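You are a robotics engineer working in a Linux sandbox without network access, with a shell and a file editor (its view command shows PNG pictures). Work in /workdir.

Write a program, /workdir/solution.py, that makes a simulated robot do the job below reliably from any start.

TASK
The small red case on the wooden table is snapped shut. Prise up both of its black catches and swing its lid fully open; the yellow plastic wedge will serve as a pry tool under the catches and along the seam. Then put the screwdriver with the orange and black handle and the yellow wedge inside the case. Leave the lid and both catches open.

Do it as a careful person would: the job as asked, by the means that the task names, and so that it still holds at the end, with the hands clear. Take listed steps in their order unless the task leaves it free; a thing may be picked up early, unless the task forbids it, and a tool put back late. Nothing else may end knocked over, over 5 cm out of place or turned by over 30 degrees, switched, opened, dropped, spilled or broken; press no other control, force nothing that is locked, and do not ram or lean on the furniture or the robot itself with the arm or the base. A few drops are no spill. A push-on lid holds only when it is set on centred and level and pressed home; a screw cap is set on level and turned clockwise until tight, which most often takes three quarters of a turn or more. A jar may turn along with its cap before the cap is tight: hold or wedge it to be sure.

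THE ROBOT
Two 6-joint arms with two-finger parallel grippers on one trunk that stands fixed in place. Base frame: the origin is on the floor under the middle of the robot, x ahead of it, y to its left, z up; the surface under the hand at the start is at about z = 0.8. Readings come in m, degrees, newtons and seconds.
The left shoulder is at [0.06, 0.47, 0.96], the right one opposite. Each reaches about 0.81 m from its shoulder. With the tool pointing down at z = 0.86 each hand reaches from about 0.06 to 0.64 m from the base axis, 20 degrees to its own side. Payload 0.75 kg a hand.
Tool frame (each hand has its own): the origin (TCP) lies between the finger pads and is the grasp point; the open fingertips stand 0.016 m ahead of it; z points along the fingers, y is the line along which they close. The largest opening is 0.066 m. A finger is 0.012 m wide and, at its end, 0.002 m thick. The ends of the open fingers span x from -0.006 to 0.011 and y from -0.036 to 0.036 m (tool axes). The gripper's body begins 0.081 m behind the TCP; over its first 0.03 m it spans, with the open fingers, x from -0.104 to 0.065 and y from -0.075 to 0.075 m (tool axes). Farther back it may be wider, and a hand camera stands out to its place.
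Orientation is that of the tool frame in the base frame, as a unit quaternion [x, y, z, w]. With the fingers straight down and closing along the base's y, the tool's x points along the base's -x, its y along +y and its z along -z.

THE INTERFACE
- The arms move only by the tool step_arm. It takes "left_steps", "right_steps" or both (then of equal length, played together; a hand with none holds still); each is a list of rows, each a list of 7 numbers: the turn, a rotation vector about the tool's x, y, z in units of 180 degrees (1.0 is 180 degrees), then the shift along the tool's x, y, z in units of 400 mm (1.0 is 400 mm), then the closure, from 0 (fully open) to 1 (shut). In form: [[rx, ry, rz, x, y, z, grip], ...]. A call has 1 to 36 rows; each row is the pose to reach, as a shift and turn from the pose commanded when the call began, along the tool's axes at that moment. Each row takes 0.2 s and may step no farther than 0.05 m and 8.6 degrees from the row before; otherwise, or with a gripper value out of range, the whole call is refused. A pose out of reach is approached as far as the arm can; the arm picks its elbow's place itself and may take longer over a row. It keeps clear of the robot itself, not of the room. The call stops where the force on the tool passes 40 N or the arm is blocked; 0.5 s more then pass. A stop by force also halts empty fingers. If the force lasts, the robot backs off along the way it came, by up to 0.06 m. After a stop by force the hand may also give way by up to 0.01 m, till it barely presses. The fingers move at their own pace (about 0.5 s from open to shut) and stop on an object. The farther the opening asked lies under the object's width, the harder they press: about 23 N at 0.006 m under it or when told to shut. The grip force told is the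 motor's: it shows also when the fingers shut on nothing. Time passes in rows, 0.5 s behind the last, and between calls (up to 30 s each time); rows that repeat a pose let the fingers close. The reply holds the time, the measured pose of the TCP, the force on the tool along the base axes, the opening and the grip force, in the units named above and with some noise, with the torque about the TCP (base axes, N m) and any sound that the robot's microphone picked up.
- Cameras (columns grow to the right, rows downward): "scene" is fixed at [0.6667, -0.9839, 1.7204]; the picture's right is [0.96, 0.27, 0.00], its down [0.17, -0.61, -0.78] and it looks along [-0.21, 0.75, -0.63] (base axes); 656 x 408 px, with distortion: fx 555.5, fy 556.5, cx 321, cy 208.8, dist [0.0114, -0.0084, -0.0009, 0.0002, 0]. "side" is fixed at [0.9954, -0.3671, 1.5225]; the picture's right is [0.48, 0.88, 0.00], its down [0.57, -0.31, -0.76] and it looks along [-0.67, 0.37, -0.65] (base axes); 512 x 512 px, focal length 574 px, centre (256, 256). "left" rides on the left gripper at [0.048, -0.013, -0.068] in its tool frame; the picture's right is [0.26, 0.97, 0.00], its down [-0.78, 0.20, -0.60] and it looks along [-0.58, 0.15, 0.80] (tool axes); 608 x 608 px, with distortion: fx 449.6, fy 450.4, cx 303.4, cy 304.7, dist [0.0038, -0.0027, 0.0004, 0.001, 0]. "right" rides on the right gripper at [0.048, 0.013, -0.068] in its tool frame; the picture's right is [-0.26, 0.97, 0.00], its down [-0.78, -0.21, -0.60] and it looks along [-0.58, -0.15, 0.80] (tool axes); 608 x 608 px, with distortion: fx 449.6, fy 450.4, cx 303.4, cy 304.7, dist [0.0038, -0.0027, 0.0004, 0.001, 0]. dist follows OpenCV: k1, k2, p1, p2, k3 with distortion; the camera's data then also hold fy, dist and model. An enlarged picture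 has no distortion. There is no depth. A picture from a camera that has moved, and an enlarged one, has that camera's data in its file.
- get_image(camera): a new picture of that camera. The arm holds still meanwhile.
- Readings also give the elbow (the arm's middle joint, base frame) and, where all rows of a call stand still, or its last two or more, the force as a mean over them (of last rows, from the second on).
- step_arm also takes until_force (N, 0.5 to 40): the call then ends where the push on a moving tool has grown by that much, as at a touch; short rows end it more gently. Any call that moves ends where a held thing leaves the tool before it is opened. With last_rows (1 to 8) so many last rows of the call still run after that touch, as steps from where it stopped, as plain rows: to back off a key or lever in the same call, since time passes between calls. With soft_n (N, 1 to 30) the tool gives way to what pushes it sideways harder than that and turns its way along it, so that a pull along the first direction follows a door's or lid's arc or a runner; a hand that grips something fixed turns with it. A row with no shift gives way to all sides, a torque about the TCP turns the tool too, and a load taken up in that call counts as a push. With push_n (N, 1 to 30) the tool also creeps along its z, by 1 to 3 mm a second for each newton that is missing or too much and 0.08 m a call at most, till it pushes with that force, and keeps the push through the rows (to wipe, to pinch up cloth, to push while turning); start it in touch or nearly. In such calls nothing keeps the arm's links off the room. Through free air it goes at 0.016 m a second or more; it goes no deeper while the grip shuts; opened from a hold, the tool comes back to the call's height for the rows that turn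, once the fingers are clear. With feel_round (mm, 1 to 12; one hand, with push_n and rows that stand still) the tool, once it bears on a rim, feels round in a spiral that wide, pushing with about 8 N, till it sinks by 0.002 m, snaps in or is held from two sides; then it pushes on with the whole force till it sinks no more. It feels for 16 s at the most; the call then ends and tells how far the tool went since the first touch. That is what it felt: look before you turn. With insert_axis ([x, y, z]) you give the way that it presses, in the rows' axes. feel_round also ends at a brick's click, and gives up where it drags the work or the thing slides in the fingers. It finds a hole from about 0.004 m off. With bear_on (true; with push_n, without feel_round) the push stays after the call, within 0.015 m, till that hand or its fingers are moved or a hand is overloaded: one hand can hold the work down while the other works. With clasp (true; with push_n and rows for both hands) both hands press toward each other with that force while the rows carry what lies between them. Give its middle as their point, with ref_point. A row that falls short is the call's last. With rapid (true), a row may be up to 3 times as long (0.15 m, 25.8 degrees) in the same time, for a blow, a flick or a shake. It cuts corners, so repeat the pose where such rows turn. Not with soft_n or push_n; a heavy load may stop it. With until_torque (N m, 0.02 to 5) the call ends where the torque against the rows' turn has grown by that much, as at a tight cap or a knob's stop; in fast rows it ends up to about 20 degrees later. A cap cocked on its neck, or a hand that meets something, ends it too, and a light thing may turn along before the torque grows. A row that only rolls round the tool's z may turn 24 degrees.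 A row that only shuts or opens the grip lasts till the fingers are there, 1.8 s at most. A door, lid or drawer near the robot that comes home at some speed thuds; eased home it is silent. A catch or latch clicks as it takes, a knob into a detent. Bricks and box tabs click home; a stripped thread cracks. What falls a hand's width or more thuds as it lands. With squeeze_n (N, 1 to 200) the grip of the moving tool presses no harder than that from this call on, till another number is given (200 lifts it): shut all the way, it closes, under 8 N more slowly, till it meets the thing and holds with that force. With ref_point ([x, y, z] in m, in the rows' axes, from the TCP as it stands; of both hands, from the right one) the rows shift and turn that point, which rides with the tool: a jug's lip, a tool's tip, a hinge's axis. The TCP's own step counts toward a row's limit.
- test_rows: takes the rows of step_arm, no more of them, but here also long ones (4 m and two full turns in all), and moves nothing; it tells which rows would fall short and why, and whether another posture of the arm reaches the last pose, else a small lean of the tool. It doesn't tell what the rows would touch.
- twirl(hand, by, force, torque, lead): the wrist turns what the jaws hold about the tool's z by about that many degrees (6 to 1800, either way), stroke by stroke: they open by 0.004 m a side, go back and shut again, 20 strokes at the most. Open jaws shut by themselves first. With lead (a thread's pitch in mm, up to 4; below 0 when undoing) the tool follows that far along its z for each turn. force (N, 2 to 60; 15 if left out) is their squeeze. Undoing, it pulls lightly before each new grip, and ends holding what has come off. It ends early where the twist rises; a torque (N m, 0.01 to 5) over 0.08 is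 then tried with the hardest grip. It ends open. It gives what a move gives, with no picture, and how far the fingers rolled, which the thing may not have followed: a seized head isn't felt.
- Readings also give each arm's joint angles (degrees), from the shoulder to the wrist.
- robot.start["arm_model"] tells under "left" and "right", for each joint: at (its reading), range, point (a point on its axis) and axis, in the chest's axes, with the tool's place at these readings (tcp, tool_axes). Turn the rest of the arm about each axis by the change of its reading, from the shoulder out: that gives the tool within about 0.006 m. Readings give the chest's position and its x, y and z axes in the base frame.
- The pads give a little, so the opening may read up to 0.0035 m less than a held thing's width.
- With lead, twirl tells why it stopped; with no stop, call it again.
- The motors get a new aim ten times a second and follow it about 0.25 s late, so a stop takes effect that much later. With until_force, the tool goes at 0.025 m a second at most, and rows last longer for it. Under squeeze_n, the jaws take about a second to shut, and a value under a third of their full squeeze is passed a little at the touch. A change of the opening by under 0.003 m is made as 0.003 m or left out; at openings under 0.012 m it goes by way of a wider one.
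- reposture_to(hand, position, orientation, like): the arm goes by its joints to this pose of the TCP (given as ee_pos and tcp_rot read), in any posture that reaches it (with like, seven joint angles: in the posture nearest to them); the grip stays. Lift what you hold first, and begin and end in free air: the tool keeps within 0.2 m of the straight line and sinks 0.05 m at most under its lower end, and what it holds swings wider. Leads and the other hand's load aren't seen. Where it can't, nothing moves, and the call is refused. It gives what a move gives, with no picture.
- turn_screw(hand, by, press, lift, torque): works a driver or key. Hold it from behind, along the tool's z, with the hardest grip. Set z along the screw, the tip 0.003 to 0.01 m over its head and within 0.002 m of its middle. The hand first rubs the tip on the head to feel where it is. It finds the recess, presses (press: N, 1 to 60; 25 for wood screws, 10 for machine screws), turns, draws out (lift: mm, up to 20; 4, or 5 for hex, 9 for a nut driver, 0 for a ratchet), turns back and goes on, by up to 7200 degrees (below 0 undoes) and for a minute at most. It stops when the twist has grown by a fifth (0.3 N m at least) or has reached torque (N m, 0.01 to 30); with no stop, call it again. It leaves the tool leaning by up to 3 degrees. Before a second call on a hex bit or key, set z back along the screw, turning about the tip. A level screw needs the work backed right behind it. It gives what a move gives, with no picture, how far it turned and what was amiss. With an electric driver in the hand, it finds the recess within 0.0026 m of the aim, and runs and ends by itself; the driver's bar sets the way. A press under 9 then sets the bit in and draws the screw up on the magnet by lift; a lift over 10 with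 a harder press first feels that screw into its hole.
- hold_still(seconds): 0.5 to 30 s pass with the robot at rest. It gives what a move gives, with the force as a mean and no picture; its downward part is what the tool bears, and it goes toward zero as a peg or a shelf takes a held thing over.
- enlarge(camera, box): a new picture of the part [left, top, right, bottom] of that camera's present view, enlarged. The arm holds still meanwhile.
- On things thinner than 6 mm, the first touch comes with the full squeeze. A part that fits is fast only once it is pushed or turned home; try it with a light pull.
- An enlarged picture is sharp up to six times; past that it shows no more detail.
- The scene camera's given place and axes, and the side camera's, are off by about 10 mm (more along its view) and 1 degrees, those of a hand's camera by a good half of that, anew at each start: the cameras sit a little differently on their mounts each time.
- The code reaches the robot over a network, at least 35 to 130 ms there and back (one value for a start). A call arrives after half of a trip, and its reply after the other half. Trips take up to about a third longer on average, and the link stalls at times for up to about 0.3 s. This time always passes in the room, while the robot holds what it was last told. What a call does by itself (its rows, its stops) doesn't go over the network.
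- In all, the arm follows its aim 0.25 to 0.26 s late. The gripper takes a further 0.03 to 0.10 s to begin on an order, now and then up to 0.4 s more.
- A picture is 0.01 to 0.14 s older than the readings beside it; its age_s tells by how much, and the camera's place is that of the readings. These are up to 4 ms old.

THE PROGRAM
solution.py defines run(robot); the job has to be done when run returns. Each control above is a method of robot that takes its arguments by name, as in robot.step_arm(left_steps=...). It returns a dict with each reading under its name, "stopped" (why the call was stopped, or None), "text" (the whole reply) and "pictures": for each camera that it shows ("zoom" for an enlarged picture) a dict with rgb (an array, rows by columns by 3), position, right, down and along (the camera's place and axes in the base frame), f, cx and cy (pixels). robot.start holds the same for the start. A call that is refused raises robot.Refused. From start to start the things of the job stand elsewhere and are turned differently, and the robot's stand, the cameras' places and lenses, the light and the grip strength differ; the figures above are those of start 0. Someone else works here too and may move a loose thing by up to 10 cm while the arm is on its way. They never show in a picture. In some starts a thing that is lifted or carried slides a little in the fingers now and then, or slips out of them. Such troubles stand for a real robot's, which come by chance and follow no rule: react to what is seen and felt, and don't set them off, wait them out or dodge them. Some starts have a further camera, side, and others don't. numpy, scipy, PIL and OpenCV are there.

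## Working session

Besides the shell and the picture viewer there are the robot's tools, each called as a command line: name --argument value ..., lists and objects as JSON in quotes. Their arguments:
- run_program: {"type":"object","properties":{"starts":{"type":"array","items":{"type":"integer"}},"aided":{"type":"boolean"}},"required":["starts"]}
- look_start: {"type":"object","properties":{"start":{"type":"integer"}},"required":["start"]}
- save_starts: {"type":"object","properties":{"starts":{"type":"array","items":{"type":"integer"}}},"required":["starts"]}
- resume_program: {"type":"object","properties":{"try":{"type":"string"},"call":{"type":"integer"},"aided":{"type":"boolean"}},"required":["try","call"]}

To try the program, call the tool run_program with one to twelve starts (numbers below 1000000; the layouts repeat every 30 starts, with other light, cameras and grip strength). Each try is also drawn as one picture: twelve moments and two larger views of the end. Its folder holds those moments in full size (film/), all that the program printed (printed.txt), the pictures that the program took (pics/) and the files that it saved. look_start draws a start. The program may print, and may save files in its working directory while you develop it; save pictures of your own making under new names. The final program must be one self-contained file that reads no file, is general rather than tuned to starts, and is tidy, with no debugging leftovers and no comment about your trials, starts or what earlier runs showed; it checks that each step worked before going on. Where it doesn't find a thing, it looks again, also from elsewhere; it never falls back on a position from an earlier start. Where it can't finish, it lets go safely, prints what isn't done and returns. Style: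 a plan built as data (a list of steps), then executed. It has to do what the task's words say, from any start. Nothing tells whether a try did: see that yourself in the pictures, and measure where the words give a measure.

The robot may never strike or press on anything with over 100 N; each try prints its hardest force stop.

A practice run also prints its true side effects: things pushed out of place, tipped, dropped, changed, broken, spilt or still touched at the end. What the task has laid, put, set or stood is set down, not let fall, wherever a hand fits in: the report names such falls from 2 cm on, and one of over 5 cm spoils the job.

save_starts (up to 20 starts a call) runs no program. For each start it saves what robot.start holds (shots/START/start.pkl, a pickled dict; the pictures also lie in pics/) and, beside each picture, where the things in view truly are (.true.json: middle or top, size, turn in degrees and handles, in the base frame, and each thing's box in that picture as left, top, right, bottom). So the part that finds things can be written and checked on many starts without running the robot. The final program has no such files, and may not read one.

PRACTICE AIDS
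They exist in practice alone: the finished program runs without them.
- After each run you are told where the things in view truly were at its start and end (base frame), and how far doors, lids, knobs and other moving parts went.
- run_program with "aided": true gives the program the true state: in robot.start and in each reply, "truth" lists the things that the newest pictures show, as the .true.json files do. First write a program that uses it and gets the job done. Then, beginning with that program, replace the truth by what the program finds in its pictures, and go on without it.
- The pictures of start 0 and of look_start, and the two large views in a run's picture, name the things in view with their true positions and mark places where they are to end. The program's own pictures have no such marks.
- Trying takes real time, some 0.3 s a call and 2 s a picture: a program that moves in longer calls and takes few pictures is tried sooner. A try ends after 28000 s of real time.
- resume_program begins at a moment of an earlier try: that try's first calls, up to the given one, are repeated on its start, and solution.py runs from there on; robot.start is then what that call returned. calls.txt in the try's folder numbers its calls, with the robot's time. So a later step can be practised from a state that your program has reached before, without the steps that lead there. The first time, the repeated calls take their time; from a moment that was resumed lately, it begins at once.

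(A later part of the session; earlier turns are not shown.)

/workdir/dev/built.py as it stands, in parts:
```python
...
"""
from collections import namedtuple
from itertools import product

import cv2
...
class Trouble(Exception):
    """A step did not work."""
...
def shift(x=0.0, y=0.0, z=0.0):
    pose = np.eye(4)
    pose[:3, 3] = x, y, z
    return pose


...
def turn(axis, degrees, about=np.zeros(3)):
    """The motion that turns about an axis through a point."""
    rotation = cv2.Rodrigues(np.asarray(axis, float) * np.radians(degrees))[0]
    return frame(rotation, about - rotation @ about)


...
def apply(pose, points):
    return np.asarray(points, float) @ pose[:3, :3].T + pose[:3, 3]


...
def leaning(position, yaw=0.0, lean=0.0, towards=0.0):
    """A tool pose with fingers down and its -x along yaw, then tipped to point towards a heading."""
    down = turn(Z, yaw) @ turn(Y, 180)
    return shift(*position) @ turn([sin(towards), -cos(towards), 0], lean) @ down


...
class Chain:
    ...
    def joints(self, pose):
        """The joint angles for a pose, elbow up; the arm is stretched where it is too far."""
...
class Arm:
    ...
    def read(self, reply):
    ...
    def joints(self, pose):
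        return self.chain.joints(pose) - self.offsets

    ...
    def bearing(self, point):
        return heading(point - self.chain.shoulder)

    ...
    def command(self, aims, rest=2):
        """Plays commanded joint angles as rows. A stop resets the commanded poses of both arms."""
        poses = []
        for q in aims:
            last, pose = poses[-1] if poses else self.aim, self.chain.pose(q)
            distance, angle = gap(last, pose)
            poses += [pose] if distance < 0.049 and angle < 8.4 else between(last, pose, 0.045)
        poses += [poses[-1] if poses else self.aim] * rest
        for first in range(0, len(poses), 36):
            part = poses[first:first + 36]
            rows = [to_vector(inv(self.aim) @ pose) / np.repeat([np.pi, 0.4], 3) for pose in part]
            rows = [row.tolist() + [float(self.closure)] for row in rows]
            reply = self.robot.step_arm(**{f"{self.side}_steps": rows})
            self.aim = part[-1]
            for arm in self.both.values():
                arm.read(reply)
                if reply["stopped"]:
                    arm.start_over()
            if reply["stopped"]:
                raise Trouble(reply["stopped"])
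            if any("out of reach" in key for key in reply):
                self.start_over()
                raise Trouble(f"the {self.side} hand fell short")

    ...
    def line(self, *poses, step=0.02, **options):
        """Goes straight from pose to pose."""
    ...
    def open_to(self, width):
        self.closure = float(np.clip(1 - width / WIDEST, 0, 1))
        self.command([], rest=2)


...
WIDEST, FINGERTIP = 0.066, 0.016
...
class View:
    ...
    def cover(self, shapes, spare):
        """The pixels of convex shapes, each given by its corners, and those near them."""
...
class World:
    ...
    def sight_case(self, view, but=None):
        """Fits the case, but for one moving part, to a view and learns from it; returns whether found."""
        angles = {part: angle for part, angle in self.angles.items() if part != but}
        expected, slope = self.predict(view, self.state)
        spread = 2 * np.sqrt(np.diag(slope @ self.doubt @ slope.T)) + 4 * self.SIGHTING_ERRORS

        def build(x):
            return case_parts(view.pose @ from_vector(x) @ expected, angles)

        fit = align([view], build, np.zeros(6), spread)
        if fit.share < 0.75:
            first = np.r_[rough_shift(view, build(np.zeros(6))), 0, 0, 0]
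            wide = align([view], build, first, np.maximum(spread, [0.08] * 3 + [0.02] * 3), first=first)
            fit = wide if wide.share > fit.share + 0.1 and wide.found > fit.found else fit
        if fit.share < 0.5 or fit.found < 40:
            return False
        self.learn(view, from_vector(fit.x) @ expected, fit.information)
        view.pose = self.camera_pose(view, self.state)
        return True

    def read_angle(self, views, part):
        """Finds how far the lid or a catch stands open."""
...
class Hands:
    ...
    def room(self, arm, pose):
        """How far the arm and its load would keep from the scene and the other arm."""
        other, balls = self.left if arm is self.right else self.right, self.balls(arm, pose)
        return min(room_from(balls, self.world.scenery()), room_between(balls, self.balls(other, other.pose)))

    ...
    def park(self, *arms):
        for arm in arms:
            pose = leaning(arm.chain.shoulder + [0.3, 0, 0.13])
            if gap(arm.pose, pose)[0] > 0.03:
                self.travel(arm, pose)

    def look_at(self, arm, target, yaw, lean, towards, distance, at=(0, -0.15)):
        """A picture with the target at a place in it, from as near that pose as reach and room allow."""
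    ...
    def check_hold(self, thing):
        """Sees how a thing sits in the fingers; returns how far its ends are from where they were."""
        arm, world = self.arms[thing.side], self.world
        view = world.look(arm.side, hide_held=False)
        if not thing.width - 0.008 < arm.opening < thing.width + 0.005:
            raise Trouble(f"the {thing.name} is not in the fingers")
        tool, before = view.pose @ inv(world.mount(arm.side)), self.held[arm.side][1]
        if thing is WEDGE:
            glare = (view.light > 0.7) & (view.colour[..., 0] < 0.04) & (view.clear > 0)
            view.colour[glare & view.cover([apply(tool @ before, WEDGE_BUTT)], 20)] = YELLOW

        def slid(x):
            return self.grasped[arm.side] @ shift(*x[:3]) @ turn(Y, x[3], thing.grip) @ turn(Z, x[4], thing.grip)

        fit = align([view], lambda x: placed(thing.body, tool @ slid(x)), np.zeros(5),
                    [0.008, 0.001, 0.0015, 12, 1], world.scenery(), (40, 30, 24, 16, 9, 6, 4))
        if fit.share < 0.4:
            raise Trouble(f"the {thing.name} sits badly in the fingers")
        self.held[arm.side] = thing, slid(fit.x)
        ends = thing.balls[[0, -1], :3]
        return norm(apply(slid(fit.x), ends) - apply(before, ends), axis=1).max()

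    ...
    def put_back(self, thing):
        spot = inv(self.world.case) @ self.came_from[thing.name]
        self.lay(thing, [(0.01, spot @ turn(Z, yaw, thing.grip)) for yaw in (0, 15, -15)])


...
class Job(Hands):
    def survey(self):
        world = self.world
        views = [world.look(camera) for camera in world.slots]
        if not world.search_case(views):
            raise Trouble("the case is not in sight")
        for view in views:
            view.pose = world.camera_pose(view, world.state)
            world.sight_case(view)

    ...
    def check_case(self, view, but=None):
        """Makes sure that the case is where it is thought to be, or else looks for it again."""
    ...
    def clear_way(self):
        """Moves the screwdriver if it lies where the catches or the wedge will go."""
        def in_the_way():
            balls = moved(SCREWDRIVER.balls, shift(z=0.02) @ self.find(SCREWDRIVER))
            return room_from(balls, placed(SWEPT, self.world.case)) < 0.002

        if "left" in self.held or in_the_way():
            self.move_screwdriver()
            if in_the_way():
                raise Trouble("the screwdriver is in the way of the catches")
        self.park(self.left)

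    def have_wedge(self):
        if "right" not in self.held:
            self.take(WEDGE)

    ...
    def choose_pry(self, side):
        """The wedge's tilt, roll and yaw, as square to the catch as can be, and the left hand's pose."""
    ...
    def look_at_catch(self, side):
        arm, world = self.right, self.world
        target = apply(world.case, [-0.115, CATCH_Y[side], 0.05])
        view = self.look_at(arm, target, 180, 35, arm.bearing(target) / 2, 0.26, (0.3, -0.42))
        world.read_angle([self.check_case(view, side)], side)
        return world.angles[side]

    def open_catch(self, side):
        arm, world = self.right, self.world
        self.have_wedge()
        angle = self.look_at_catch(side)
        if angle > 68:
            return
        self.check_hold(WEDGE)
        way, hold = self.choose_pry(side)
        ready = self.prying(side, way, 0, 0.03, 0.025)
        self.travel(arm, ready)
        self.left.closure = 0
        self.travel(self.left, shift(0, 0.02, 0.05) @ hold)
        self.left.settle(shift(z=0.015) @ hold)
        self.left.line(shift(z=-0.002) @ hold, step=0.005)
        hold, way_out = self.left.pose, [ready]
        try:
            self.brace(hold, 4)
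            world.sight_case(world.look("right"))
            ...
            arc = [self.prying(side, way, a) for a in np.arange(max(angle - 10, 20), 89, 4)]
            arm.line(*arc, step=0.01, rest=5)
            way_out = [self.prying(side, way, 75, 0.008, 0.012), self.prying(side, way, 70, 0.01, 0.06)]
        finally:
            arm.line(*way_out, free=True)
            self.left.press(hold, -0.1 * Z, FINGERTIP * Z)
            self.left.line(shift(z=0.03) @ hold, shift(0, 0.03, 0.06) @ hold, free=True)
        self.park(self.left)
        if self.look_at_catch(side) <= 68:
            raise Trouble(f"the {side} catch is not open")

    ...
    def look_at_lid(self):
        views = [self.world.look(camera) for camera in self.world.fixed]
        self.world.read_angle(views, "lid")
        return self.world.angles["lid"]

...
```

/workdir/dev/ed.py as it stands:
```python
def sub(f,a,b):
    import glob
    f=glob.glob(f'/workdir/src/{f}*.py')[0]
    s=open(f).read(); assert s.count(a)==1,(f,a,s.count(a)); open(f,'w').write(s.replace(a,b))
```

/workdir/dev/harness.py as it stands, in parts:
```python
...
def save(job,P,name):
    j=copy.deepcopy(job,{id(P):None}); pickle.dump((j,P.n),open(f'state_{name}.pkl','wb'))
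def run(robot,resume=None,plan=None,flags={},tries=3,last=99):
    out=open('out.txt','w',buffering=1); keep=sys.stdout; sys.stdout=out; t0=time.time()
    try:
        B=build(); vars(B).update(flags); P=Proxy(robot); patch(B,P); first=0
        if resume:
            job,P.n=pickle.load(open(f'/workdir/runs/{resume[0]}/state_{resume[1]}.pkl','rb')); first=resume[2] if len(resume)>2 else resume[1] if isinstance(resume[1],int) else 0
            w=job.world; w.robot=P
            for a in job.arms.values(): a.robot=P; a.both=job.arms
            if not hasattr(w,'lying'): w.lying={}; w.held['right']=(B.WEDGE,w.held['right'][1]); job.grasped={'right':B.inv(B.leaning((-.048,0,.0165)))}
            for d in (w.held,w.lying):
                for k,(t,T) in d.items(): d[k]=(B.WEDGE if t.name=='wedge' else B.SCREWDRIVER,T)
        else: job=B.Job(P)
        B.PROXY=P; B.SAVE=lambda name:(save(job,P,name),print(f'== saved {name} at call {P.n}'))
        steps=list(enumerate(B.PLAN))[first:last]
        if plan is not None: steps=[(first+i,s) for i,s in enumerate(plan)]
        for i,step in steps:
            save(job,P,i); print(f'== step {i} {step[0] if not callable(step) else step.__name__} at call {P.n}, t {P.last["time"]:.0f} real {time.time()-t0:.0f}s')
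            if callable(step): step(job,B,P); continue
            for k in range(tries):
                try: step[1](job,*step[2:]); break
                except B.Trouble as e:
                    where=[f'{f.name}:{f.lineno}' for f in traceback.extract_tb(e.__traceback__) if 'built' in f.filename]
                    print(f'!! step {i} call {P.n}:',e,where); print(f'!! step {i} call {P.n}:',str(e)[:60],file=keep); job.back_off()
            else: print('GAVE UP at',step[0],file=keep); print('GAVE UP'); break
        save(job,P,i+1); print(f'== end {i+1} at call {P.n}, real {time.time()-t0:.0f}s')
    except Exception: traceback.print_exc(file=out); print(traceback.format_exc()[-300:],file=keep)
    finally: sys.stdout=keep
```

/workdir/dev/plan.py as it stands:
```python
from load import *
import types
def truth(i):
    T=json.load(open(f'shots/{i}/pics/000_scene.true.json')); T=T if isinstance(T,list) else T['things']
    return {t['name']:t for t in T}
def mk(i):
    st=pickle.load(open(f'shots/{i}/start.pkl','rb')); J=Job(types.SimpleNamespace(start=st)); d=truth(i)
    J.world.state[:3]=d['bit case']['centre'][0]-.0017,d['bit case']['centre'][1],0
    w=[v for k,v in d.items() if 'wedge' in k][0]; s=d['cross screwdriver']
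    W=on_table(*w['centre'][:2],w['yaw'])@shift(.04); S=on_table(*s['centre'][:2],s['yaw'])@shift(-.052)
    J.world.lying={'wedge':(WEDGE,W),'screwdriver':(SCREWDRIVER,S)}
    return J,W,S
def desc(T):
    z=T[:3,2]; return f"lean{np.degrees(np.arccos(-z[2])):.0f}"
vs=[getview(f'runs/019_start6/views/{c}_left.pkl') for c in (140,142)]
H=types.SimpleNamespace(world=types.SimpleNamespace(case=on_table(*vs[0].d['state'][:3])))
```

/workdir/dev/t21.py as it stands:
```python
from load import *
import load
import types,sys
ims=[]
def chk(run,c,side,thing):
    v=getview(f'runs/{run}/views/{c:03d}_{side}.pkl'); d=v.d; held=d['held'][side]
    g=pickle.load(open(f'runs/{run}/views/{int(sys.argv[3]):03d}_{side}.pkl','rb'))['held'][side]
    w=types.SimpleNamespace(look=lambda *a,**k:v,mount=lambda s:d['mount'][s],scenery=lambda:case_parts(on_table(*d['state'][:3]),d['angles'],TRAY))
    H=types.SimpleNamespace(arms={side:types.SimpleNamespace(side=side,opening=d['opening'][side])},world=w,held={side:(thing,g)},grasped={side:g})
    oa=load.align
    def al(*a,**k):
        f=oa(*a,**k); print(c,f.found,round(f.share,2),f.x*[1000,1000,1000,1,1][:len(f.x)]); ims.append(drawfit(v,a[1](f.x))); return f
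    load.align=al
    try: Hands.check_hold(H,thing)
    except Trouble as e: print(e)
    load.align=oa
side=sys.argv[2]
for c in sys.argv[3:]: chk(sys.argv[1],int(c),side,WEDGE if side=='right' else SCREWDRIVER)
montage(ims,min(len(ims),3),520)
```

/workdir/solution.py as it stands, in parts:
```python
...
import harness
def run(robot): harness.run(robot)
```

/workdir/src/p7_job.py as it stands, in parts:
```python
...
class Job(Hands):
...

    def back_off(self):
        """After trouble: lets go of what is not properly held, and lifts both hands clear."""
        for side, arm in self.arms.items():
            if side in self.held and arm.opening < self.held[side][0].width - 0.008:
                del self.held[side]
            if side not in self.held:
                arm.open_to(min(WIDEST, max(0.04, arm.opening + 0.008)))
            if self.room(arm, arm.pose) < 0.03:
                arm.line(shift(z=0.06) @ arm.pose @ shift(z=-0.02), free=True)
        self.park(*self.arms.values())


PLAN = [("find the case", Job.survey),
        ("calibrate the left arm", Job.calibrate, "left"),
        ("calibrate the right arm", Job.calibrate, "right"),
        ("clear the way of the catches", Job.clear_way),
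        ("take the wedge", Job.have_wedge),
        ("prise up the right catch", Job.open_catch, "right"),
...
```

View /workdir/dev/a.png

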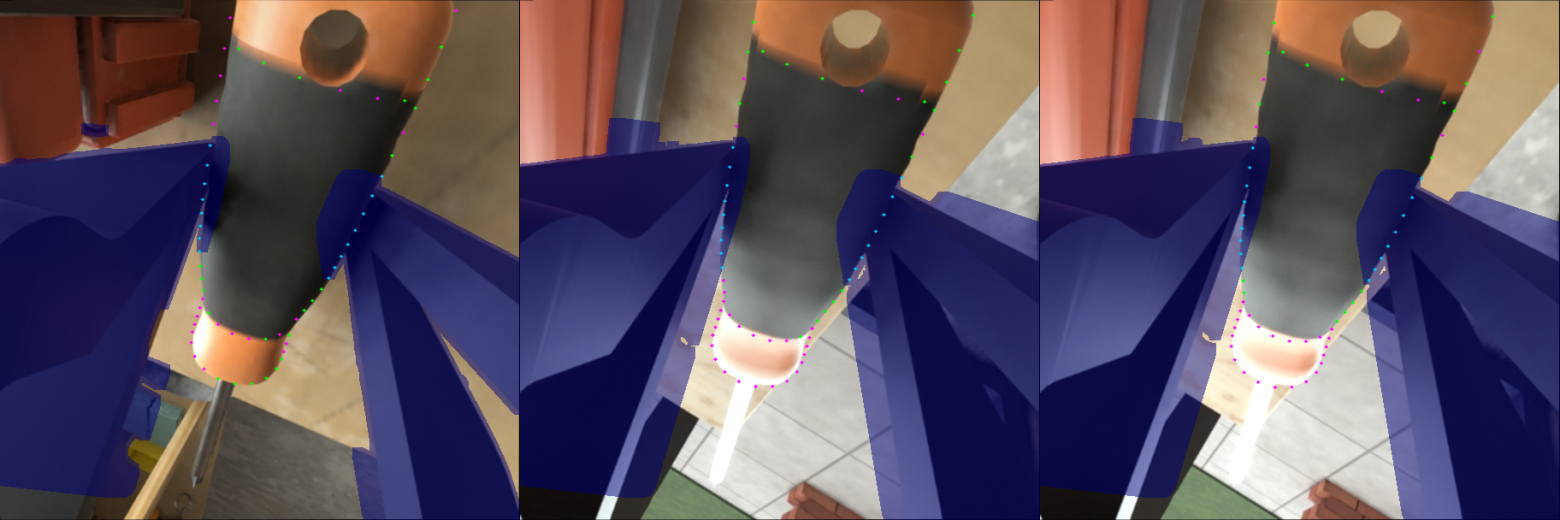

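```bash
cd /workdir; python - <<'E'
import sys; sys.path.insert(0,'dev')
from ed import sub
sub('p6','''        if thing is WEDGE:
            glare = (view.light > 0.7) & (view.colour[..., 0] < 0.04) & (view.clear > 0)
            view.colour[glare & view.cover([apply(tool @ before, WEDGE_BUTT)], 20)] = YELLOW
''','''        glare = (view.rgb.min(axis=2) > 170) & (view.clear > 0)
        if thing is WEDGE:
            view.colour[glare & view.cover([apply(tool @ before, WEDGE_BUTT)], 20)] = YELLOW
        else:
            view.clear[glare] = 0
''')
sub('p6','''            pose = leaning(arm.chain.shoulder + [0.3, 0, 0.13])
            if gap(arm.pose, pose)[0] > 0.03:
''','''            pose = leaning(arm.chain.shoulder + [0.3, 0, 0.13]) @ turn(Z, -np.clip(arm.q[5], -150, 150) * arm.hand)
            if gap(arm.pose, pose)[0] > 0.03:
''')
sub('p7','''        arm, world = self.right, self.world
        target = apply(world.case, [-0.115, CATCH_Y[side], 0.05])
        view = self.look_at(arm, target, 180, 35, arm.bearing(target) / 2, 0.26, (0.3, -0.42))
        world.read_angle([self.check_case(view, side)], side)
''','''        world = self.world
        self.park(self.right)
        view = self.look_at(self.left, apply(world.case, [-0.125, CATCH_Y[side], 0.04]), -90, 15, -70, 0.26)
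        world.read_angle([self.check_case(view, side)], side)
''')
sub('p7','''        self.park(self.left)
        if self.look_at_catch(side) <= 68:
''','''        if self.look_at_catch(side) <= 68:
''')
sub('p7','''        self.check_hold(WEDGE)
        way, hold = self.choose_pry(side)
''','''        self.check_hold(WEDGE)
        self.park(self.left)
        way, hold = self.choose_pry(side)
''')
sub('p7','''        self.have_wedge()
        self.park(arm)
        angle = self.look_at_lid()
''','''        self.have_wedge()
        self.park(self.left, arm)
        angle = self.look_at_lid()
''')
sub('p5','fit.found < 40','fit.found < 30')
E
cat > dev/t23.py <<'E'
from plan import *
J,W,S=mk(6)
for a in (J.left,J.right):
    p=leaning(a.chain.shoulder + [0.3, 0, 0.13]); print(a.joints(p).round(),a.joints(p@turn(Z,30)).round(),a.chain.axes[5],a.chain.tool[:3,2])
E
python dev/t23.py
```

```text
[  0. -11.  96.   0.  95.  -0.] [  0. -11.  96.  -0.  95. -30.] [ 0.  0. -1.] [-0.001 -0.     1.   ]
[ -0. -11.  96.  -0.  95.  -0.] [ -0. -11.  96.   0.  95.  30.] [-0.  0.  1.] [-0.001  0.     1.   ]
```

```bash
cd /workdir; python - <<'E'
import sys; sys.path.insert(0,'dev')
from ed import sub
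sub('p6','''            pose = leaning(arm.chain.shoulder + [0.3, 0, 0.13]) @ turn(Z, -np.clip(arm.q[5], -150, 150) * arm.hand)
''','''            q = arm.joints(leaning(arm.chain.shoulder + [0.3, 0, 0.13]))
            pose = arm.chain.pose(np.r_[q[:5], np.clip(arm.q[5], -150, 150)] + arm.offsets)
''')
sub('p2','''            reply = self.robot.step_arm(**{f"{self.side}_steps": rows})
''','''            try:
                reply = self.robot.step_arm(**{f"{self.side}_steps": rows})
            except self.robot.Refused as refusal:
                raise Trouble(refusal) from refusal
''')
sub('p1','''from collections import namedtuple
''','''from collections import namedtuple
from contextlib import suppress
''')
s=open('src/p7_job.py').read(); a=s.index('    def back_off')
s=s[:a]+'''    # ------------------------------------------------------------ trouble

    def back_off(self):
        """Lets go of what is not properly held, and lifts both hands clear."""
        for side, arm in self.arms.items():
            if side in self.held and arm.opening < self.held[side][0].width - 0.008:
                del self.held[side]
            if side not in self.held:
                arm.open_to(min(WIDEST, max(0.04, arm.opening + 0.008)))
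            if self.room(arm, arm.pose) < 0.03:
                arm.line(shift(z=0.06) @ arm.pose @ shift(z=-0.02), free=True)
        self.park(*self.arms.values())

    def let_go(self):
        """Lays down whatever is held, and leaves both hands clear."""
        with suppress(Trouble):
            self.back_off()
        for side, (thing, _) in list(self.held.items()):
            with suppress(Trouble):
                self.put_back(thing)
                self.park(self.arms[side])

    def attempt(self, name, step, *arguments):
        """Does a step, if need be again, and at last with a fresh grasp; returns whether it worked."""
        for recovery in (None, self.back_off, self.back_off, self.let_go, self.back_off):
            try:
                if recovery:
                    recovery()
                step(self, *arguments)
                return True
            except Trouble as trouble:
                print(f"Could not {name}: {trouble}")
        return False


'''+s[s.index('PLAN = ['):].rstrip('\n')+'''


def run(robot):
    job = Job(robot)
    for done, step in enumerate(PLAN):
        if not job.attempt(*step):
            job.let_go()
            print("Not done:", ", ".join(name for name, *_ in PLAN[done:]))
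            return
    print("The case is open, with the screwdriver and the wedge inside.")
'''
open('src/p7_job.py','w').write(s)
s=open('dev/harness.py').read()
a=s.index('            for k in range(tries):'); b=s.index('        save(job,P,i+1)')
s=s[:a]+'''            if not job.attempt(*step): print('GAVE UP at',step[0],file=keep); print('GAVE UP'); job.let_go(); break
'''+s[b:]
s=s.replace('''        B.PROXY=P;''','''        def say(*a):
            e=sys.exc_info()[1]; where=[f'{f.name}:{f.lineno}' for f in traceback.extract_tb(e.__traceback__) if 'built' in f.filename] if e else ''
            print(f'!! call {P.n}:',*a,where); print(f'!! {P.n}:',*[str(x)[:90] for x in a],file=keep)
        B.print=say
        B.PROXY=P;''')
open('dev/harness.py','w').write(s)
E
python dev/t21.py 021_start1 left 53 57 62;  python dev/t21.py 021_start6 right 52 56 64
```

```text
53 33 0.82 [-1.745 -0.486 -0.317  2.79   0.085]
57 20 0.87 [-0.656 -0.284 -0.856  0.375  0.266]
62 17 0.89 [-0.622 -0.305 -0.812  0.383  0.201]
52 68 1.0 [-0.783 -0.155 -1.416 -0.699  0.513]
56 62 1.0 [-0.829 -0.135 -1.747 -1.006  0.634]
64 65 0.97 [-0.841 -0.235 -1.946 -1.052  0.761]
```

run_program --starts '[6,1]' --aided true

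```text
start 6: the program ran to its end; ended at 409 s after 177 calls; force stops 0; side effects: none; picture: runs/022_start6/film.png
truly, at the start (base frame, m): bit case left catch middle [0.37, 0.086, 0.852], turned to -0.0 degrees (shut 0.0, open 80.0); bit case right catch middle [0.37, -0.069, 0.852], turned to -0.0 degrees (shut 0.0, open 80.0); bit case lid middle [0.47, 0.008, 0.856], turned to -0.0 degrees (shut 0.0, open 105.0); cross screwdriver middle [0.327, 0.207, 0.815], turned -16.0 degrees; tile wedge middle [0.327, -0.179, 0.807], turned 116.0 degrees; bit case middle [0.47, 0.008, 0.821], turned -90.0 degrees
truly, at the end (base frame, m): bit case left catch middle [0.339, 0.084, 0.828], turned to 80.0 degrees (shut 0.0, open 80.0); bit case right catch middle [0.341, -0.071, 0.828], turned to 80.0 degrees (shut 0.0, open 80.0); bit case lid middle [0.605, 0.009, 0.935], turned to 105.0 degrees (shut 0.0, open 105.0); cross screwdriver middle [0.535, 0.014, 0.82], turned -81.0 degrees; bit case inside top [0.47, 0.008, 0.805], turned -89.0 degrees; tile wedge middle [0.485, -0.067, 0.812], turned 30.0 degrees; hammer middle [0.33, -0.442, 0.816], turned -90.0 degrees; cotton rag middle [0.59, -0.499, 0.801], its own corners [[0.474, -0.384, 0.801], [0.471, -0.617, 0.801], [0.709, -0.615, 0.801], [0.708, -0.381, 0.801]], 99% lying open
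truly, parts that move: bit case left catch turns from 0 (shut) to 80 (open) degrees: -0 at the start, -0 to 80 on the way, 80 at the end; bit case right catch turns from 0 (shut) to 80 (open) degrees: -0 at the start, -0 to 80 on the way, 80 at the end; bit case lid turns from 0 (shut) to 105 (open) degrees: -0 at the start, -0 to 105 on the way, 105 at the end

start 1: the program ran to its end; ended at 440 s after 204 calls; force stops 0; side effects: none; picture: runs/022_start1/film.png
truly, at the start (base frame, m): bit case left catch middle [0.37, 0.074, 0.852], turned to -0.0 degrees (shut 0.0, open 80.0); bit case right catch middle [0.37, -0.081, 0.852], turned to -0.0 degrees (shut 0.0, open 80.0); bit case lid middle [0.47, -0.004, 0.856], turned to -0.0 degrees (shut 0.0, open 105.0); cross screwdriver middle [0.333, 0.174, 0.815], turned 86.0 degrees; tile wedge middle [0.38, -0.203, 0.807], turned -136.0 degrees; bit case middle [0.47, -0.004, 0.821], turned -90.0 degrees
truly, at the end (base frame, m): bit case left catch middle [0.346, 0.073, 0.828], turned to 80.0 degrees (shut 0.0, open 80.0); bit case right catch middle [0.346, -0.082, 0.828], turned to 80.0 degrees (shut 0.0, open 80.0); bit case lid middle [0.612, -0.005, 0.935], turned to 105.0 degrees (shut 0.0, open 105.0); cross screwdriver middle [0.403, 0.008, 0.82], turned -100.0 degrees; bit case inside top [0.476, -0.004, 0.805], turned -90.0 degrees; tile wedge middle [0.508, -0.069, 0.812], turned 29.0 degrees; hammer middle [0.33, -0.454, 0.816], turned -90.0 degrees; cotton rag middle [0.59, -0.499, 0.801], its own corners [[0.473, -0.384, 0.801], [0.471, -0.617, 0.801], [0.709, -0.615, 0.801], [0.707, -0.381, 0.801]], 99% lying open
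truly, parts that move: bit case left catch turns from 0 (shut) to 80 (open) degrees: -0 at the start, -0 to 80 on the way, 80 at the end; bit case right catch turns from 0 (shut) to 80 (open) degrees: -0 at the start, -0 to 80 on the way, 80 at the end; bit case lid turns from 0 (shut) to 105 (open) degrees: -0 at the start, -0 to 105 on the way, 105 at the end
```

```bash
cd /workdir; rm -rf dev/src_022; cp -r src dev/src_022; sed -n '/== step 5/,$p' runs/022_start1/out.txt | grep -v "learn innov\|press \[" | cut -c1-175 | sed 's/ case\[.*\] -*[0-9.]* *$//' | head -150
```

```text
== step 5 prise up the right catch at call 84, t 166 real 303s
  [85] t169 r n10 to [ 0.36 -0.47  1.09] err [-0.7 -1.6  0.2] dq [-0.2 -0.  -0.  -0.2  0.2 -0.3] F [ -0.   1. -10.] op20.8 L0 R0 lid0
  [86] t174 l n16 to [0.316 0.039 0.978] err [0.4 0.6 0.2] dq [-0.1  0.  -0.1 -0.   0.2 -0.2] F [-9. 15. -3.] op44.5 L0 R0 lid0
    fit#36 sight_case left@87 found 94 share 0.90 x [ 0.004 -0.001 -0.001  0.     0.002 -0.   ]
    angle right 0.0 L0 R0 lid0 case[0.47, -0.004] -90.0 | 73 63 32 26 22 18 17 14 11 9 8 7 9 11 11 7 7 5 6 8 8 7 7 5 5 7 7 9 8 9 9 9 9
    fit#38 check_hold right@88 found 43 share 0.72 x [ 0.002 -0.001 -0.001 -0.777  0.485]
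  [89] t179 l n15 to [0.36 0.47 1.09] err [ 0.1  0.6 -0.6] dq [-0.2 -0.1  0.3  0.1 -0.3  0. ] F [14. -1.  6.] op44.5 L0 R0 lid0
  [91] t188 r n17 to [ 0.451 -0.079  0.93 ] err [1.9 1.  1.2] dq [-0.1  0.1 -0.3 -0.2 -0.2  0.1] F [-12. -18.  -3.] op20.8 L0 R0 lid0
  [92] t192 l n14 to [0.504 0.009 0.933] err [-0.   0.9  1.2] dq [-0.  -0.3  0.2 -0.2 -0.   0. ] F [-17.  15.  -0.] op65.9 L0 R0 lid0
  [93] t194 l n4 to [ 0.504 -0.011  0.898] err [-0.4  0.1  1.7] dq [ 0.1 -0.2  0.1 -0.3  0.1  0.1] F [-19.  17.   1.] op65.9 L0 R0 lid0
  [94] t196 l n4 to [ 0.504 -0.011  0.881] err [ 0.3 -1.3  5.2] dq [ 0.1 -0.4 -0.1  0.1 -0.1 -0.1] F [ 6. -4.  8.] op65.9 L0 R0 lid0
    fit#39 sight_case right@96 found 63 share 0.94 x [ 0.001 -0.002  0.002  0.     0.001  0.001]
    fit#40 check_hold right@97 found 73 share 1.00 x [ 0.001 -0.001 -0.001 -0.814  0.442]
  [98] t200 r n3 to [ 0.438 -0.08   0.912] err [ 1.1 -0.8 -1.4] dq [-0.   0.1  0.1 -0.4 -0.1  0.1] F [13. 19. -1.] op20.8 L0 R0 lid0
  [99] t202 r n6 to [ 0.42  -0.08   0.907] err [-0.7  0.7 -5.5] dq [ 0.   0.7 -0.1  0.2 -0.1 -0. ] F [14. 19. -3.] op20.8 L0 R0.1 lid0
  [105] t216 r n19 to [ 0.35  -0.08   0.877] err [0.8 0.7 2.1] dq [-0.  -0.1 -0.2  0.1  0.1 -0.1] F [2. 2. 7.] op20.8 L0 R80.0 lid0
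  [106] t218 r n5 to [ 0.369 -0.08   0.947] err [ 0.4  0.  -2.1] dq [-0.   0.4 -0.3  0.1  0.4 -0.1] F [ -1.  -2. -10.] op20.8 L0 R80.0 lid0
  [108] t222 l n5 to [0.504 0.018 0.946] err [-0.2 -0.9 -4.6] dq [ 0.1  0.4  0.   0.2 -0.2 -0.5] F [ 21. -17.  -1.] op65.9 L0 R80.0 lid0
  [109] t227 r n17 to [ 0.36 -0.47  1.09] err [-1.1  0.2 -0.7] dq [-0.1 -0.1  0.2  0.2  0.1 -0. ] F [12.  1.  4.] op20.8 L0 R80.0 lid0
  [110] t230 l n6 to [0.315 0.039 0.978] err [-1.   2.5 -2.7] dq [-0.1  0.   0.4  0.1  0.3 -0.3] F [  7. -11.  -2.] op65.9 L0 R80.0 lid0
    fit#41 sight_case left@111 found 104 share 0.95 x [ 0.003 -0.    -0.001  0.     0.001 -0.   ]
    angle right 80.0 L0 R80.0 lid0 case[0.47, -0.004] -90.0 | 16 15 7 6 6 8 12 16 26 25 25 23 27 27 27 21 21 20 23 23 23 23 24 24 23 30 40 41 43 44 45 51 54
== step 6 prise up the left catch at call 111, t 230 real 476s
  [112] t233 l n6 to [0.315 0.194 0.978] err [ 0.4 -1.5  1.8] dq [ 0.2 -0.1 -0.2 -0.2 -0.1  0.4] F [ 10. -11.   3.] op65.9 L0 R80.0 lid0
    fit#43 sight_case left@113 found 182 share 0.77 x [ 0.007 -0.004  0.004  0.001  0.002 -0.002]
    angle left 0.0 L0 R80.0 lid0 case[0.47, -0.004] -90.0 | 65 64 35 29 27 29 32 23 11 11 9 19 19 10 9 26 12 10 10 8 8 8 8 8 6 6 7 8 8 8 8 8 7
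    fit#45 check_hold right@114 found 72 share 1.00 x [ 0.001 -0.001 -0.001 -2.173  0.371]
  [115] t237 l n12 to [0.36 0.47 1.09] err [-1.  -0.4 -0.9] dq [-0.1 -0.1  0.3  0.2 -0.1 -0.3] F [ -0.  -1. -10.] op65.9 L0 R80.0 lid0
  [116] t242 r n15 to [0.45  0.063 0.931] err [ 0.6 -0.   0.7] dq [-0.   0.1 -0.4 -0.   0.3 -0. ] F [-15. -26.  -3.] op20.8 L0 R80.0 lid0
  [117] t248 l n23 to [0.507 0.106 0.935] err [1.7 1.5 0.3] dq [-0.3 -0.1  0.3  0.3 -0.3 -0.6] F [-16.  10.  -1.] op65.9 L0 R80.0 lid0
  [118] t250 l n4 to [0.507 0.086 0.9  ] err [-0.2  0.6 -0.3] dq [-0.1 -0.2  0.5  0.3 -0.3 -0.5] F [-21.  14.  -0.] op65.9 L0 R80.0 lid0
  [119] t252 l n4 to [0.507 0.086 0.883] err [ 1.1 -0.8  4.6] dq [ 0.  -0.3 -0.3 -0.   0.1  0.3] F [12. -5. 12.] op65.9 L0 R80.0 lid0
    fit#46 sight_case right@121 found 47 share 1.00 x [ 0.002 -0.006 -0.001  0.001 -0.     0.   ]
    fit#47 check_hold right@122 found 62 share 0.94 x [ 0.001 -0.001 -0.001 -1.55   0.483]
  [123] t255 r n2 to [0.438 0.063 0.913] err [ 0.2 -1.1 -5.6] dq [ 0.   0.6 -0.2 -0.3  0.4 -0. ] F [17. 29. -0.] op20.8 L0 R80.0 lid0
  [124] t257 r n1 to [0.438 0.063 0.913] err [-0.9  0.  -5.7] dq [ 0.   0.4  0.2  0.2 -0.2  0.1] F [ 8. 14. -4.] op20.8 L0 R80.0 lid0
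  [125] t259 r n5 to [0.42  0.063 0.908] err [ 4.  -1.5 -3.1] dq [-0.4  0.4 -0.1 -0.2 -0.3  0.3] F [19. 27. -0.] op20.8 L0.2 R80.0 lid0
  [128] t267 r n18 to [0.35  0.068 0.878] err [0.5 0.7 3.3] dq [-0.1 -0.5  0.4 -0.2 -0.6  0.3] F [2. 5. 5.] op20.8 L80.0 R80.0 lid0
  [129] t270 r n5 to [0.369 0.067 0.948] err [-0.9  0.3 -4.6] dq [ 0.1  0.2  0.5 -0.4 -0.5  0.5] F [-1. -3. -9.] op20.8 L80.0 R80.0 lid0
  [131] t274 l n5 to [0.508 0.116 0.947] err [-0.5 -1.  -3.3] dq [ 0.2  0.5 -0.3 -0.2  0.2  0.2] F [ 24. -14.   0.] op65.9 L80.0 R80.0 lid0
  [132] t279 r n18 to [ 0.36 -0.47  1.09] err [-0.4 -0.5  1.5] dq [ 0.1  0.  -0.3 -0.3  0.4 -0.1] F [14.  1.  7.] op20.8 L80.0 R80.0 lid0
  [133] t285 l n23 to [0.315 0.194 0.978] err [ 0.6 -1.3  2.3] dq [ 0.2 -0.2 -0.2 -0.3 -0.2  0.5] F [ 11. -10.   3.] op65.9 L80.0 R80.0 lid0
    fit#48 sight_case left@134 found 196 share 0.82 x [ 0.006 -0.003  0.002  0.     0.001 -0.002]
    angle left 80.0 L80.0 R80.0 lid0 case[0.47, -0.004] -90.0 | 13 13 11 14 15 20 28 32 24 23 22 40 37 22 21 37 28 24 23 22 22 22 23 23 24 26 39 41 43 48 56 59 62
== step 7 swing the lid open at call 134, t 285 real 613s
  [135] t289 l n12 to [0.36 0.47 1.09] err [-1.2  0.3  1.3] dq [ 0.1 -0.2 -0.  -0.2  0.2  0.1] F [-0.  0. -9.] op65.9 L80.0 R80.0 lid0
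    angle lid 0.0 L80.0 R80.0 lid0 case[0.47, -0.004] -90.0 | 97 96 70 48 30 30 18 13 10 10 9 14 13 12 6 8 4 3 10 10 0 4 8 8 8 7 6 6 7 22 23 8 4
  [138] t296 r n21 to [ 0.357 -0.04   1.048] err [ 0.3 -0.3  2.2] dq [-0.1  0.2 -0.9  0.   0.6 -0.1] F [-17. -27. -14.] op20.8 L80.0 R80.0 lid0
    fit#51 sight_case right@139 found 79 share 0.81 x [ 0.003  0.003 -0.006  0.     0.001  0.001]
  [140] t299 r n8 to [ 0.297 -0.015  0.898] err [ 1.1  0.8 -1.5] dq [-0.1  0.3 -0.2  0.  -0.2  0.2] F [ 9. 22. -1.] op20.8 L80.0 R80.0 lid0
    fit#52 check_hold right@141 found 59 share 0.86 x [ 0.001 -0.001 -0.001 -0.698  0.078]
  [142] t301 r n3 to [ 0.297 -0.015  0.848] err [ 0.9 -0.2  1. ] dq [-0.1  0.  -0.2 -0.   0.3 -0.2] F [2. 5. 6.] op20.8 L80.0 R80.0 lid0
  [143] t302 r n2 to [ 0.311 -0.015  0.848] err [-1.5 -1.4  0.2] dq [ 0.2 -0.4  0.7 -0.3 -0.2  0.4] F [ -8. -18.   1.] op20.8 L80.0 R80.0 lid0
  [144] t304 r n5 to [ 0.327 -0.015  0.848] err [-0.7  0.2 -0.3] dq [ 0.1  0.1 -0.1  0.   0.2  0. ] F [-10. -20.   0.] op20.8 L80.0 R80.0 lid0
  [146] t314 r n36 to [ 0.604 -0.02   1.007] err [-1.5  2.8  2.6] dq [ 0.2 -0.  -0.5  0.5  0.  -0.5] F [-20. -20.   0.] op20.8 L80.0 R80.0 lid105.0
  [147] t316 r n5 to [ 0.523 -0.047  1.019] err [ 0.4  0.8 -2.1] dq [ 0.1  0.5 -0.6  0.6  0.5 -0.8] F [13. 18. -3.] op20.8 L80.0 R80.0 lid105.0
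  [148] t322 r n14 to [ 0.36 -0.47  1.09] err [ 0.  -0.  -0.4] dq [ 0.   0.   0.1 -0.  -0.   0.1] F [13.  1.  5.] op20.8 L80.0 R80.0 lid105.0
    angle lid 105.0 L80.0 R80.0 lid105.0 case[0.473, -0.003] -90.0 | 27 24 28 29 24 25 19 7 4 5 5 5 5 6 7 8 5 6 23 24 16 7 6 6 13 17 23 28 27 21 40 45 68
== step 8 put the screwdriver inside at call 150, t 322 real 709s
  [151] t330 l n15 to [0.44  0.019 1.006] err [ 0.4 -0.2 -1.1] dq [-0.1  0.1 -0.   0.4 -0.2  0.1] F [-10.  16.  -3.] op65.9 L80.0 R80.0 lid105.0
    fit#54 sight_case left@152 found 161 share 0.83 x [ 0.012 -0.002  0.003  0.001 -0.001 -0.001]
  [153] t333 l n5 to [0.44  0.04  1.002] err [ 0.1 -1.  -1.8] dq [ 0.1  0.3 -0.2 -0.   0.1  0.2] F [ 11. -18.   2.] op65.9 L80.0 R80.0 lid105.0
    fit#55 sight_case left@154 found 148 share 0.82 x [ 0.007 -0.006 -0.001  0.001 -0.    -0.001]
    search ['scene', 'side'] 3 0.67 [ 0.441  0.208 12.   ]
  [157] t337 l n7 to [0.502 0.25  0.982] err [ 0.1 -0.5 -1. ] dq [ 0.2  0.5 -0.6 -0.4  0.6  0.1] F [-18.   9.  -6.] op48.0 L80.0 R80.0 lid105.0
    search ['left'] 3 0.7 [ 0.441  0.208 12.   ]
    fit#56 fit left@158 found 82 share 0.76 x [ 0.446  0.21  10.332]
    fit#57 fit left@158 found 30 share 0.23 x [  0.448   0.211 193.938]
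  [159] t345 l n30 to [0.444 0.21  0.91 ] err [0.5 0.2 0.3] dq [-0.  -0.1  0.1 -0.1 -0.2  0.3] F [ 14. -12.  -1.] op48.0 L80.0 R80.0 lid105.0
  [160] t348 l n4 to [0.444 0.21  0.865] err [-0.5 -0.1 -1. ] dq [-0.   0.   0.2  0.1 -0.3 -0.1] F [ 3. -3.  6.] op48.0 L80.0 R80.0 lid105.0
    fit#58 fit left@161 found 59 share 0.58 x [ 0.444  0.211 10.084]
  [162] t349 l n3 to [0.442 0.21  0.836] err [0.2 0.2 0.2] dq [-0.1 -0.  -0.   0.2 -0.   0. ] F [ 4. -3.  6.] op48.0 L80.0 R80.0 lid105.0
    fit#59 fit left@163 found 48 share 0.46 x [0.445 0.211 9.854]
  [164] t351 l n4 to [0.442 0.21  0.82 ] err [ 0.7  0.5 -1. ] dq [-0.   0.3 -0.2 -0.2  0.2  0.5] F [ 3. -2.  6.] op48.0 L80.0 R80.0 lid105.0
  [166] t354 l n4 to [0.442 0.21  0.85 ] err [-0.8  1.5 -2.3] dq [-0.   0.2  0.1 -0.2  0.1  0.4] F [ -2.   2. -11.] op32.0 L80.0 R80.0 lid105.0
    fit#60 check_hold left@167 found 17 share 0.74 x [ 0.002  0.001 -0.     0.016 -0.135]
  [168] t357 l n4 to [0.442 0.21  0.91 ] err [-0.6  0.6 -1.9] dq [ 0.1  0.3 -0.  -0.2  0.3  0.8] F [ -0.   1. -10.] op32.0 L80.0 R80.0 lid105.0
  [169] t364 l n29 to [0.42  0.066 0.896] err [ 0.7  0.7 -1.5] dq [-0.1  0.1 -0.  -0.1 -0.   0.3] F [-20.  17.  -3.] op32.0 L80.0 R80.0 lid105.0
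    fit#61 sight_case left@170 found 32 share 0.94 x [-0.002  0.007  0.001  0.001 -0.     0.   ]
    fit#62 check_hold left@171 found 29 share 0.74 x [ 0.002  0.001 -0.001  1.521 -0.6  ]
  [172] t367 l n5 to [0.42  0.066 0.841] err [ 1.1  0.2 -0.9] dq [ 0.   0.3 -0.5 -0.4  0.2  0.7] F [ 5. -4.  4.] op32.0 L80.0 R80.0 lid105.0
  [173] t368 l n4 to [0.42  0.066 0.824] err [ 1.  -0.5  4.3] dq [-0.  -0.3 -0.4 -0.1  0.4  0.1] F [ 3. -0.  9.] op32.0 L80.0 R80.0 lid105.0
  [175] t372 l n4 to [0.42  0.065 0.855] err [-0.6  0.5 -3.5] dq [ 0.   0.4 -0.1 -0.1  0.1  0.2] F [-3.  2. -8.] op44.2 L80.0 R80.0 lid105.0
  [176] t374 l n4 to [0.42  0.065 0.911] err [-0.5 -0.  -3.8] dq [ 0.   0.4  0.1  0.1 -0.1 -0. ] F [-2.  1. -8.] op44.2 L80.0 R80.0 lid105.0
    search ['scene', 'side'] 3 0.44 [  0.354   0.082 336.   ]
  [179] t379 l n14 to [0.424 0.078 0.984] err [-0.3 -0.2  0.4] dq [ 0.1  0.  -0.1 -0.1  0.1  0.2] F [ 8. -8. -3.] op44.2 L80.0 R80.0 lid105.0
    search ['left'] 3 0.53 [0.339 0.073 0.   ]
    fit#63 fit left@180 found 6 share 0.07 x [0.343 0.071 5.885]
    fit#64 fit left@180 found 6 share 0.07 x [  0.343   0.072 179.599]
  [181] t388 l n32 to [0.249 0.067 0.976] err [0.7 0.2 1. ] dq [-0.1 -0.3  0.3  0.1 -0.4 -0.4] F [  8. -17.   3.] op44.2 L80.0 R80.0 lid105.0
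    search ['left'] 3 0.42 [ 0.414  0.067 84.   ]
    fit#65 fit left@182 found 24 share 0.27 x [ 0.411  0.064 70.111]
    fit#66 fit left@182 found 33 share 0.65 x [  0.411   0.064 261.067]
  [183] t393 l n17 to [0.36 0.47 1.09] err [-1.2 -0.4  2.2] dq [ 0.1 -0.5  0.1 -0.1 -0.1  0.1] F [13. -1.  6.] op44.2 L80.0 R80.0 lid105.0
== step 9 put the wedge inside at call 183, t 393 real 861s
  [185] t405 l n26 to [0.441 0.019 1.005] err [-0.1 -0.3 -0.4] dq [ 0.   0.1 -0.  -0.1  0.   0.1] F [-12.  20.  -5.] op44.2 L80.0 R80.0 lid105.0
    fit#67 sight_case left@186 found 125 share 0.79 x [ 0.006 -0.     0.01   0.002 -0.002  0.   ]
  [187] t408 l n5 to [0.44  0.04  1.002] err [-0.5 -0.6  0.4] dq [ 0.1  0.  -0.1  0.   0.   0.2] F [ 12. -18.   2.] op44.2 L80.0 R80.0 lid105.0
    fit#68 sight_case left@188 found 135 share 0.82 x [ 0.005 -0.005  0.002  0.001 -0.001  0.   ]
  [189] t413 l n14 to [0.36 0.47 1.09] err [-0.4  0.1  3.4] dq [ 0.2 -0.3 -0.4 -0.3  0.3 -0.4] F [13. -1.  5.] op44.2 L80.0 R80.0 lid105.0
    fit#69 check_hold right@190 found 71 share 0.90 x [ 0.001 -0.001 -0.001 -1.62   0.109]
  [192] t423 r n42 to [ 0.514 -0.063  0.905] err [0.  1.  1.3] dq [ 0.2 -0.1  0.1 -0.3 -0.3  0.4] F [4. 3. 6.] op20.8 L80.0 R80.0 lid105.0
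    fit#70 sight_case right@193 found 35 share 0.64 x [ 0.006  0.004  0.006  0.001 -0.001 -0.   ]
    fit#71 sight_case right@193 found 33 share 0.60 x [-0.011  0.011  0.016  0.001 -0.005  0.001]
    fit#72 check_hold right@194 found 64 share 1.00 x [ 0.001 -0.001 -0.001 -1.349  0.209]
  [195] t426 r n5 to [ 0.514 -0.063  0.85 ] err [-0.3  1.3  1.8] dq [ 0.1  0.  -0.4  0.1  0.4 -0.1] F [5. 5. 6.] op20.8 L80.0 R80.0 lid105.0
  [196] t428 r n4 to [ 0.514 -0.063  0.833] err [ 1.1 -0.3  2.3] dq [-0.1 -0.1 -0.2  0.2  0.2  0. ] F [4. 5. 5.] op20.8 L80.0 R80.0 lid105.0
  [198] t431 r n4 to [ 0.515 -0.064  0.858] err [-0.5  0.1 -1.6] dq [-0.   0.2 -0.1  0.2  0.1 -0.3] F [-3. -3. -9.] op33.9 L80.0 R80.0 lid105.0
  [199] t433 r n4 to [ 0.515 -0.063  0.916] err [-0.5 -0.1 -2.6] dq [ 0.   0.3 -0.1  0.1  0.2 -0.1] F [-2. -3. -9.] op33.9 L80.0 R80.0 lid105.0
    search ['scene', 'side'] 1 0.4 [ 0.546 -0.053 24.   ]
  [202] t436 r n3 to [ 0.531 -0.1    0.973] err [ 0.1  0.  -0.3] dq [ 0.  -0.2  0.5 -0.  -0.4 -0.2] F [-27. -21. -10.] op33.9 L80.0 R80.0 lid105.0
    search ['right'] 1 0.85 [  0.477  -0.092 216.   ]
    fit#73 fit right@203 found 101 share 0.92 x [  0.474  -0.087 209.713]
    fit#74 fit right@203 found 79 share 0.72 x [  0.543  -0.043 394.245]
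  [204] t440 r n15 to [ 0.36 -0.47  1.09] err [-1.7 -0.3  0.6] dq [-0.1 -0.5  0.4  0.  -0.2 -0.2] F [14.  1.  8.] op33.9 L80.0 R80.0 lid105.0
== end 10 at call 204, real 951s
```

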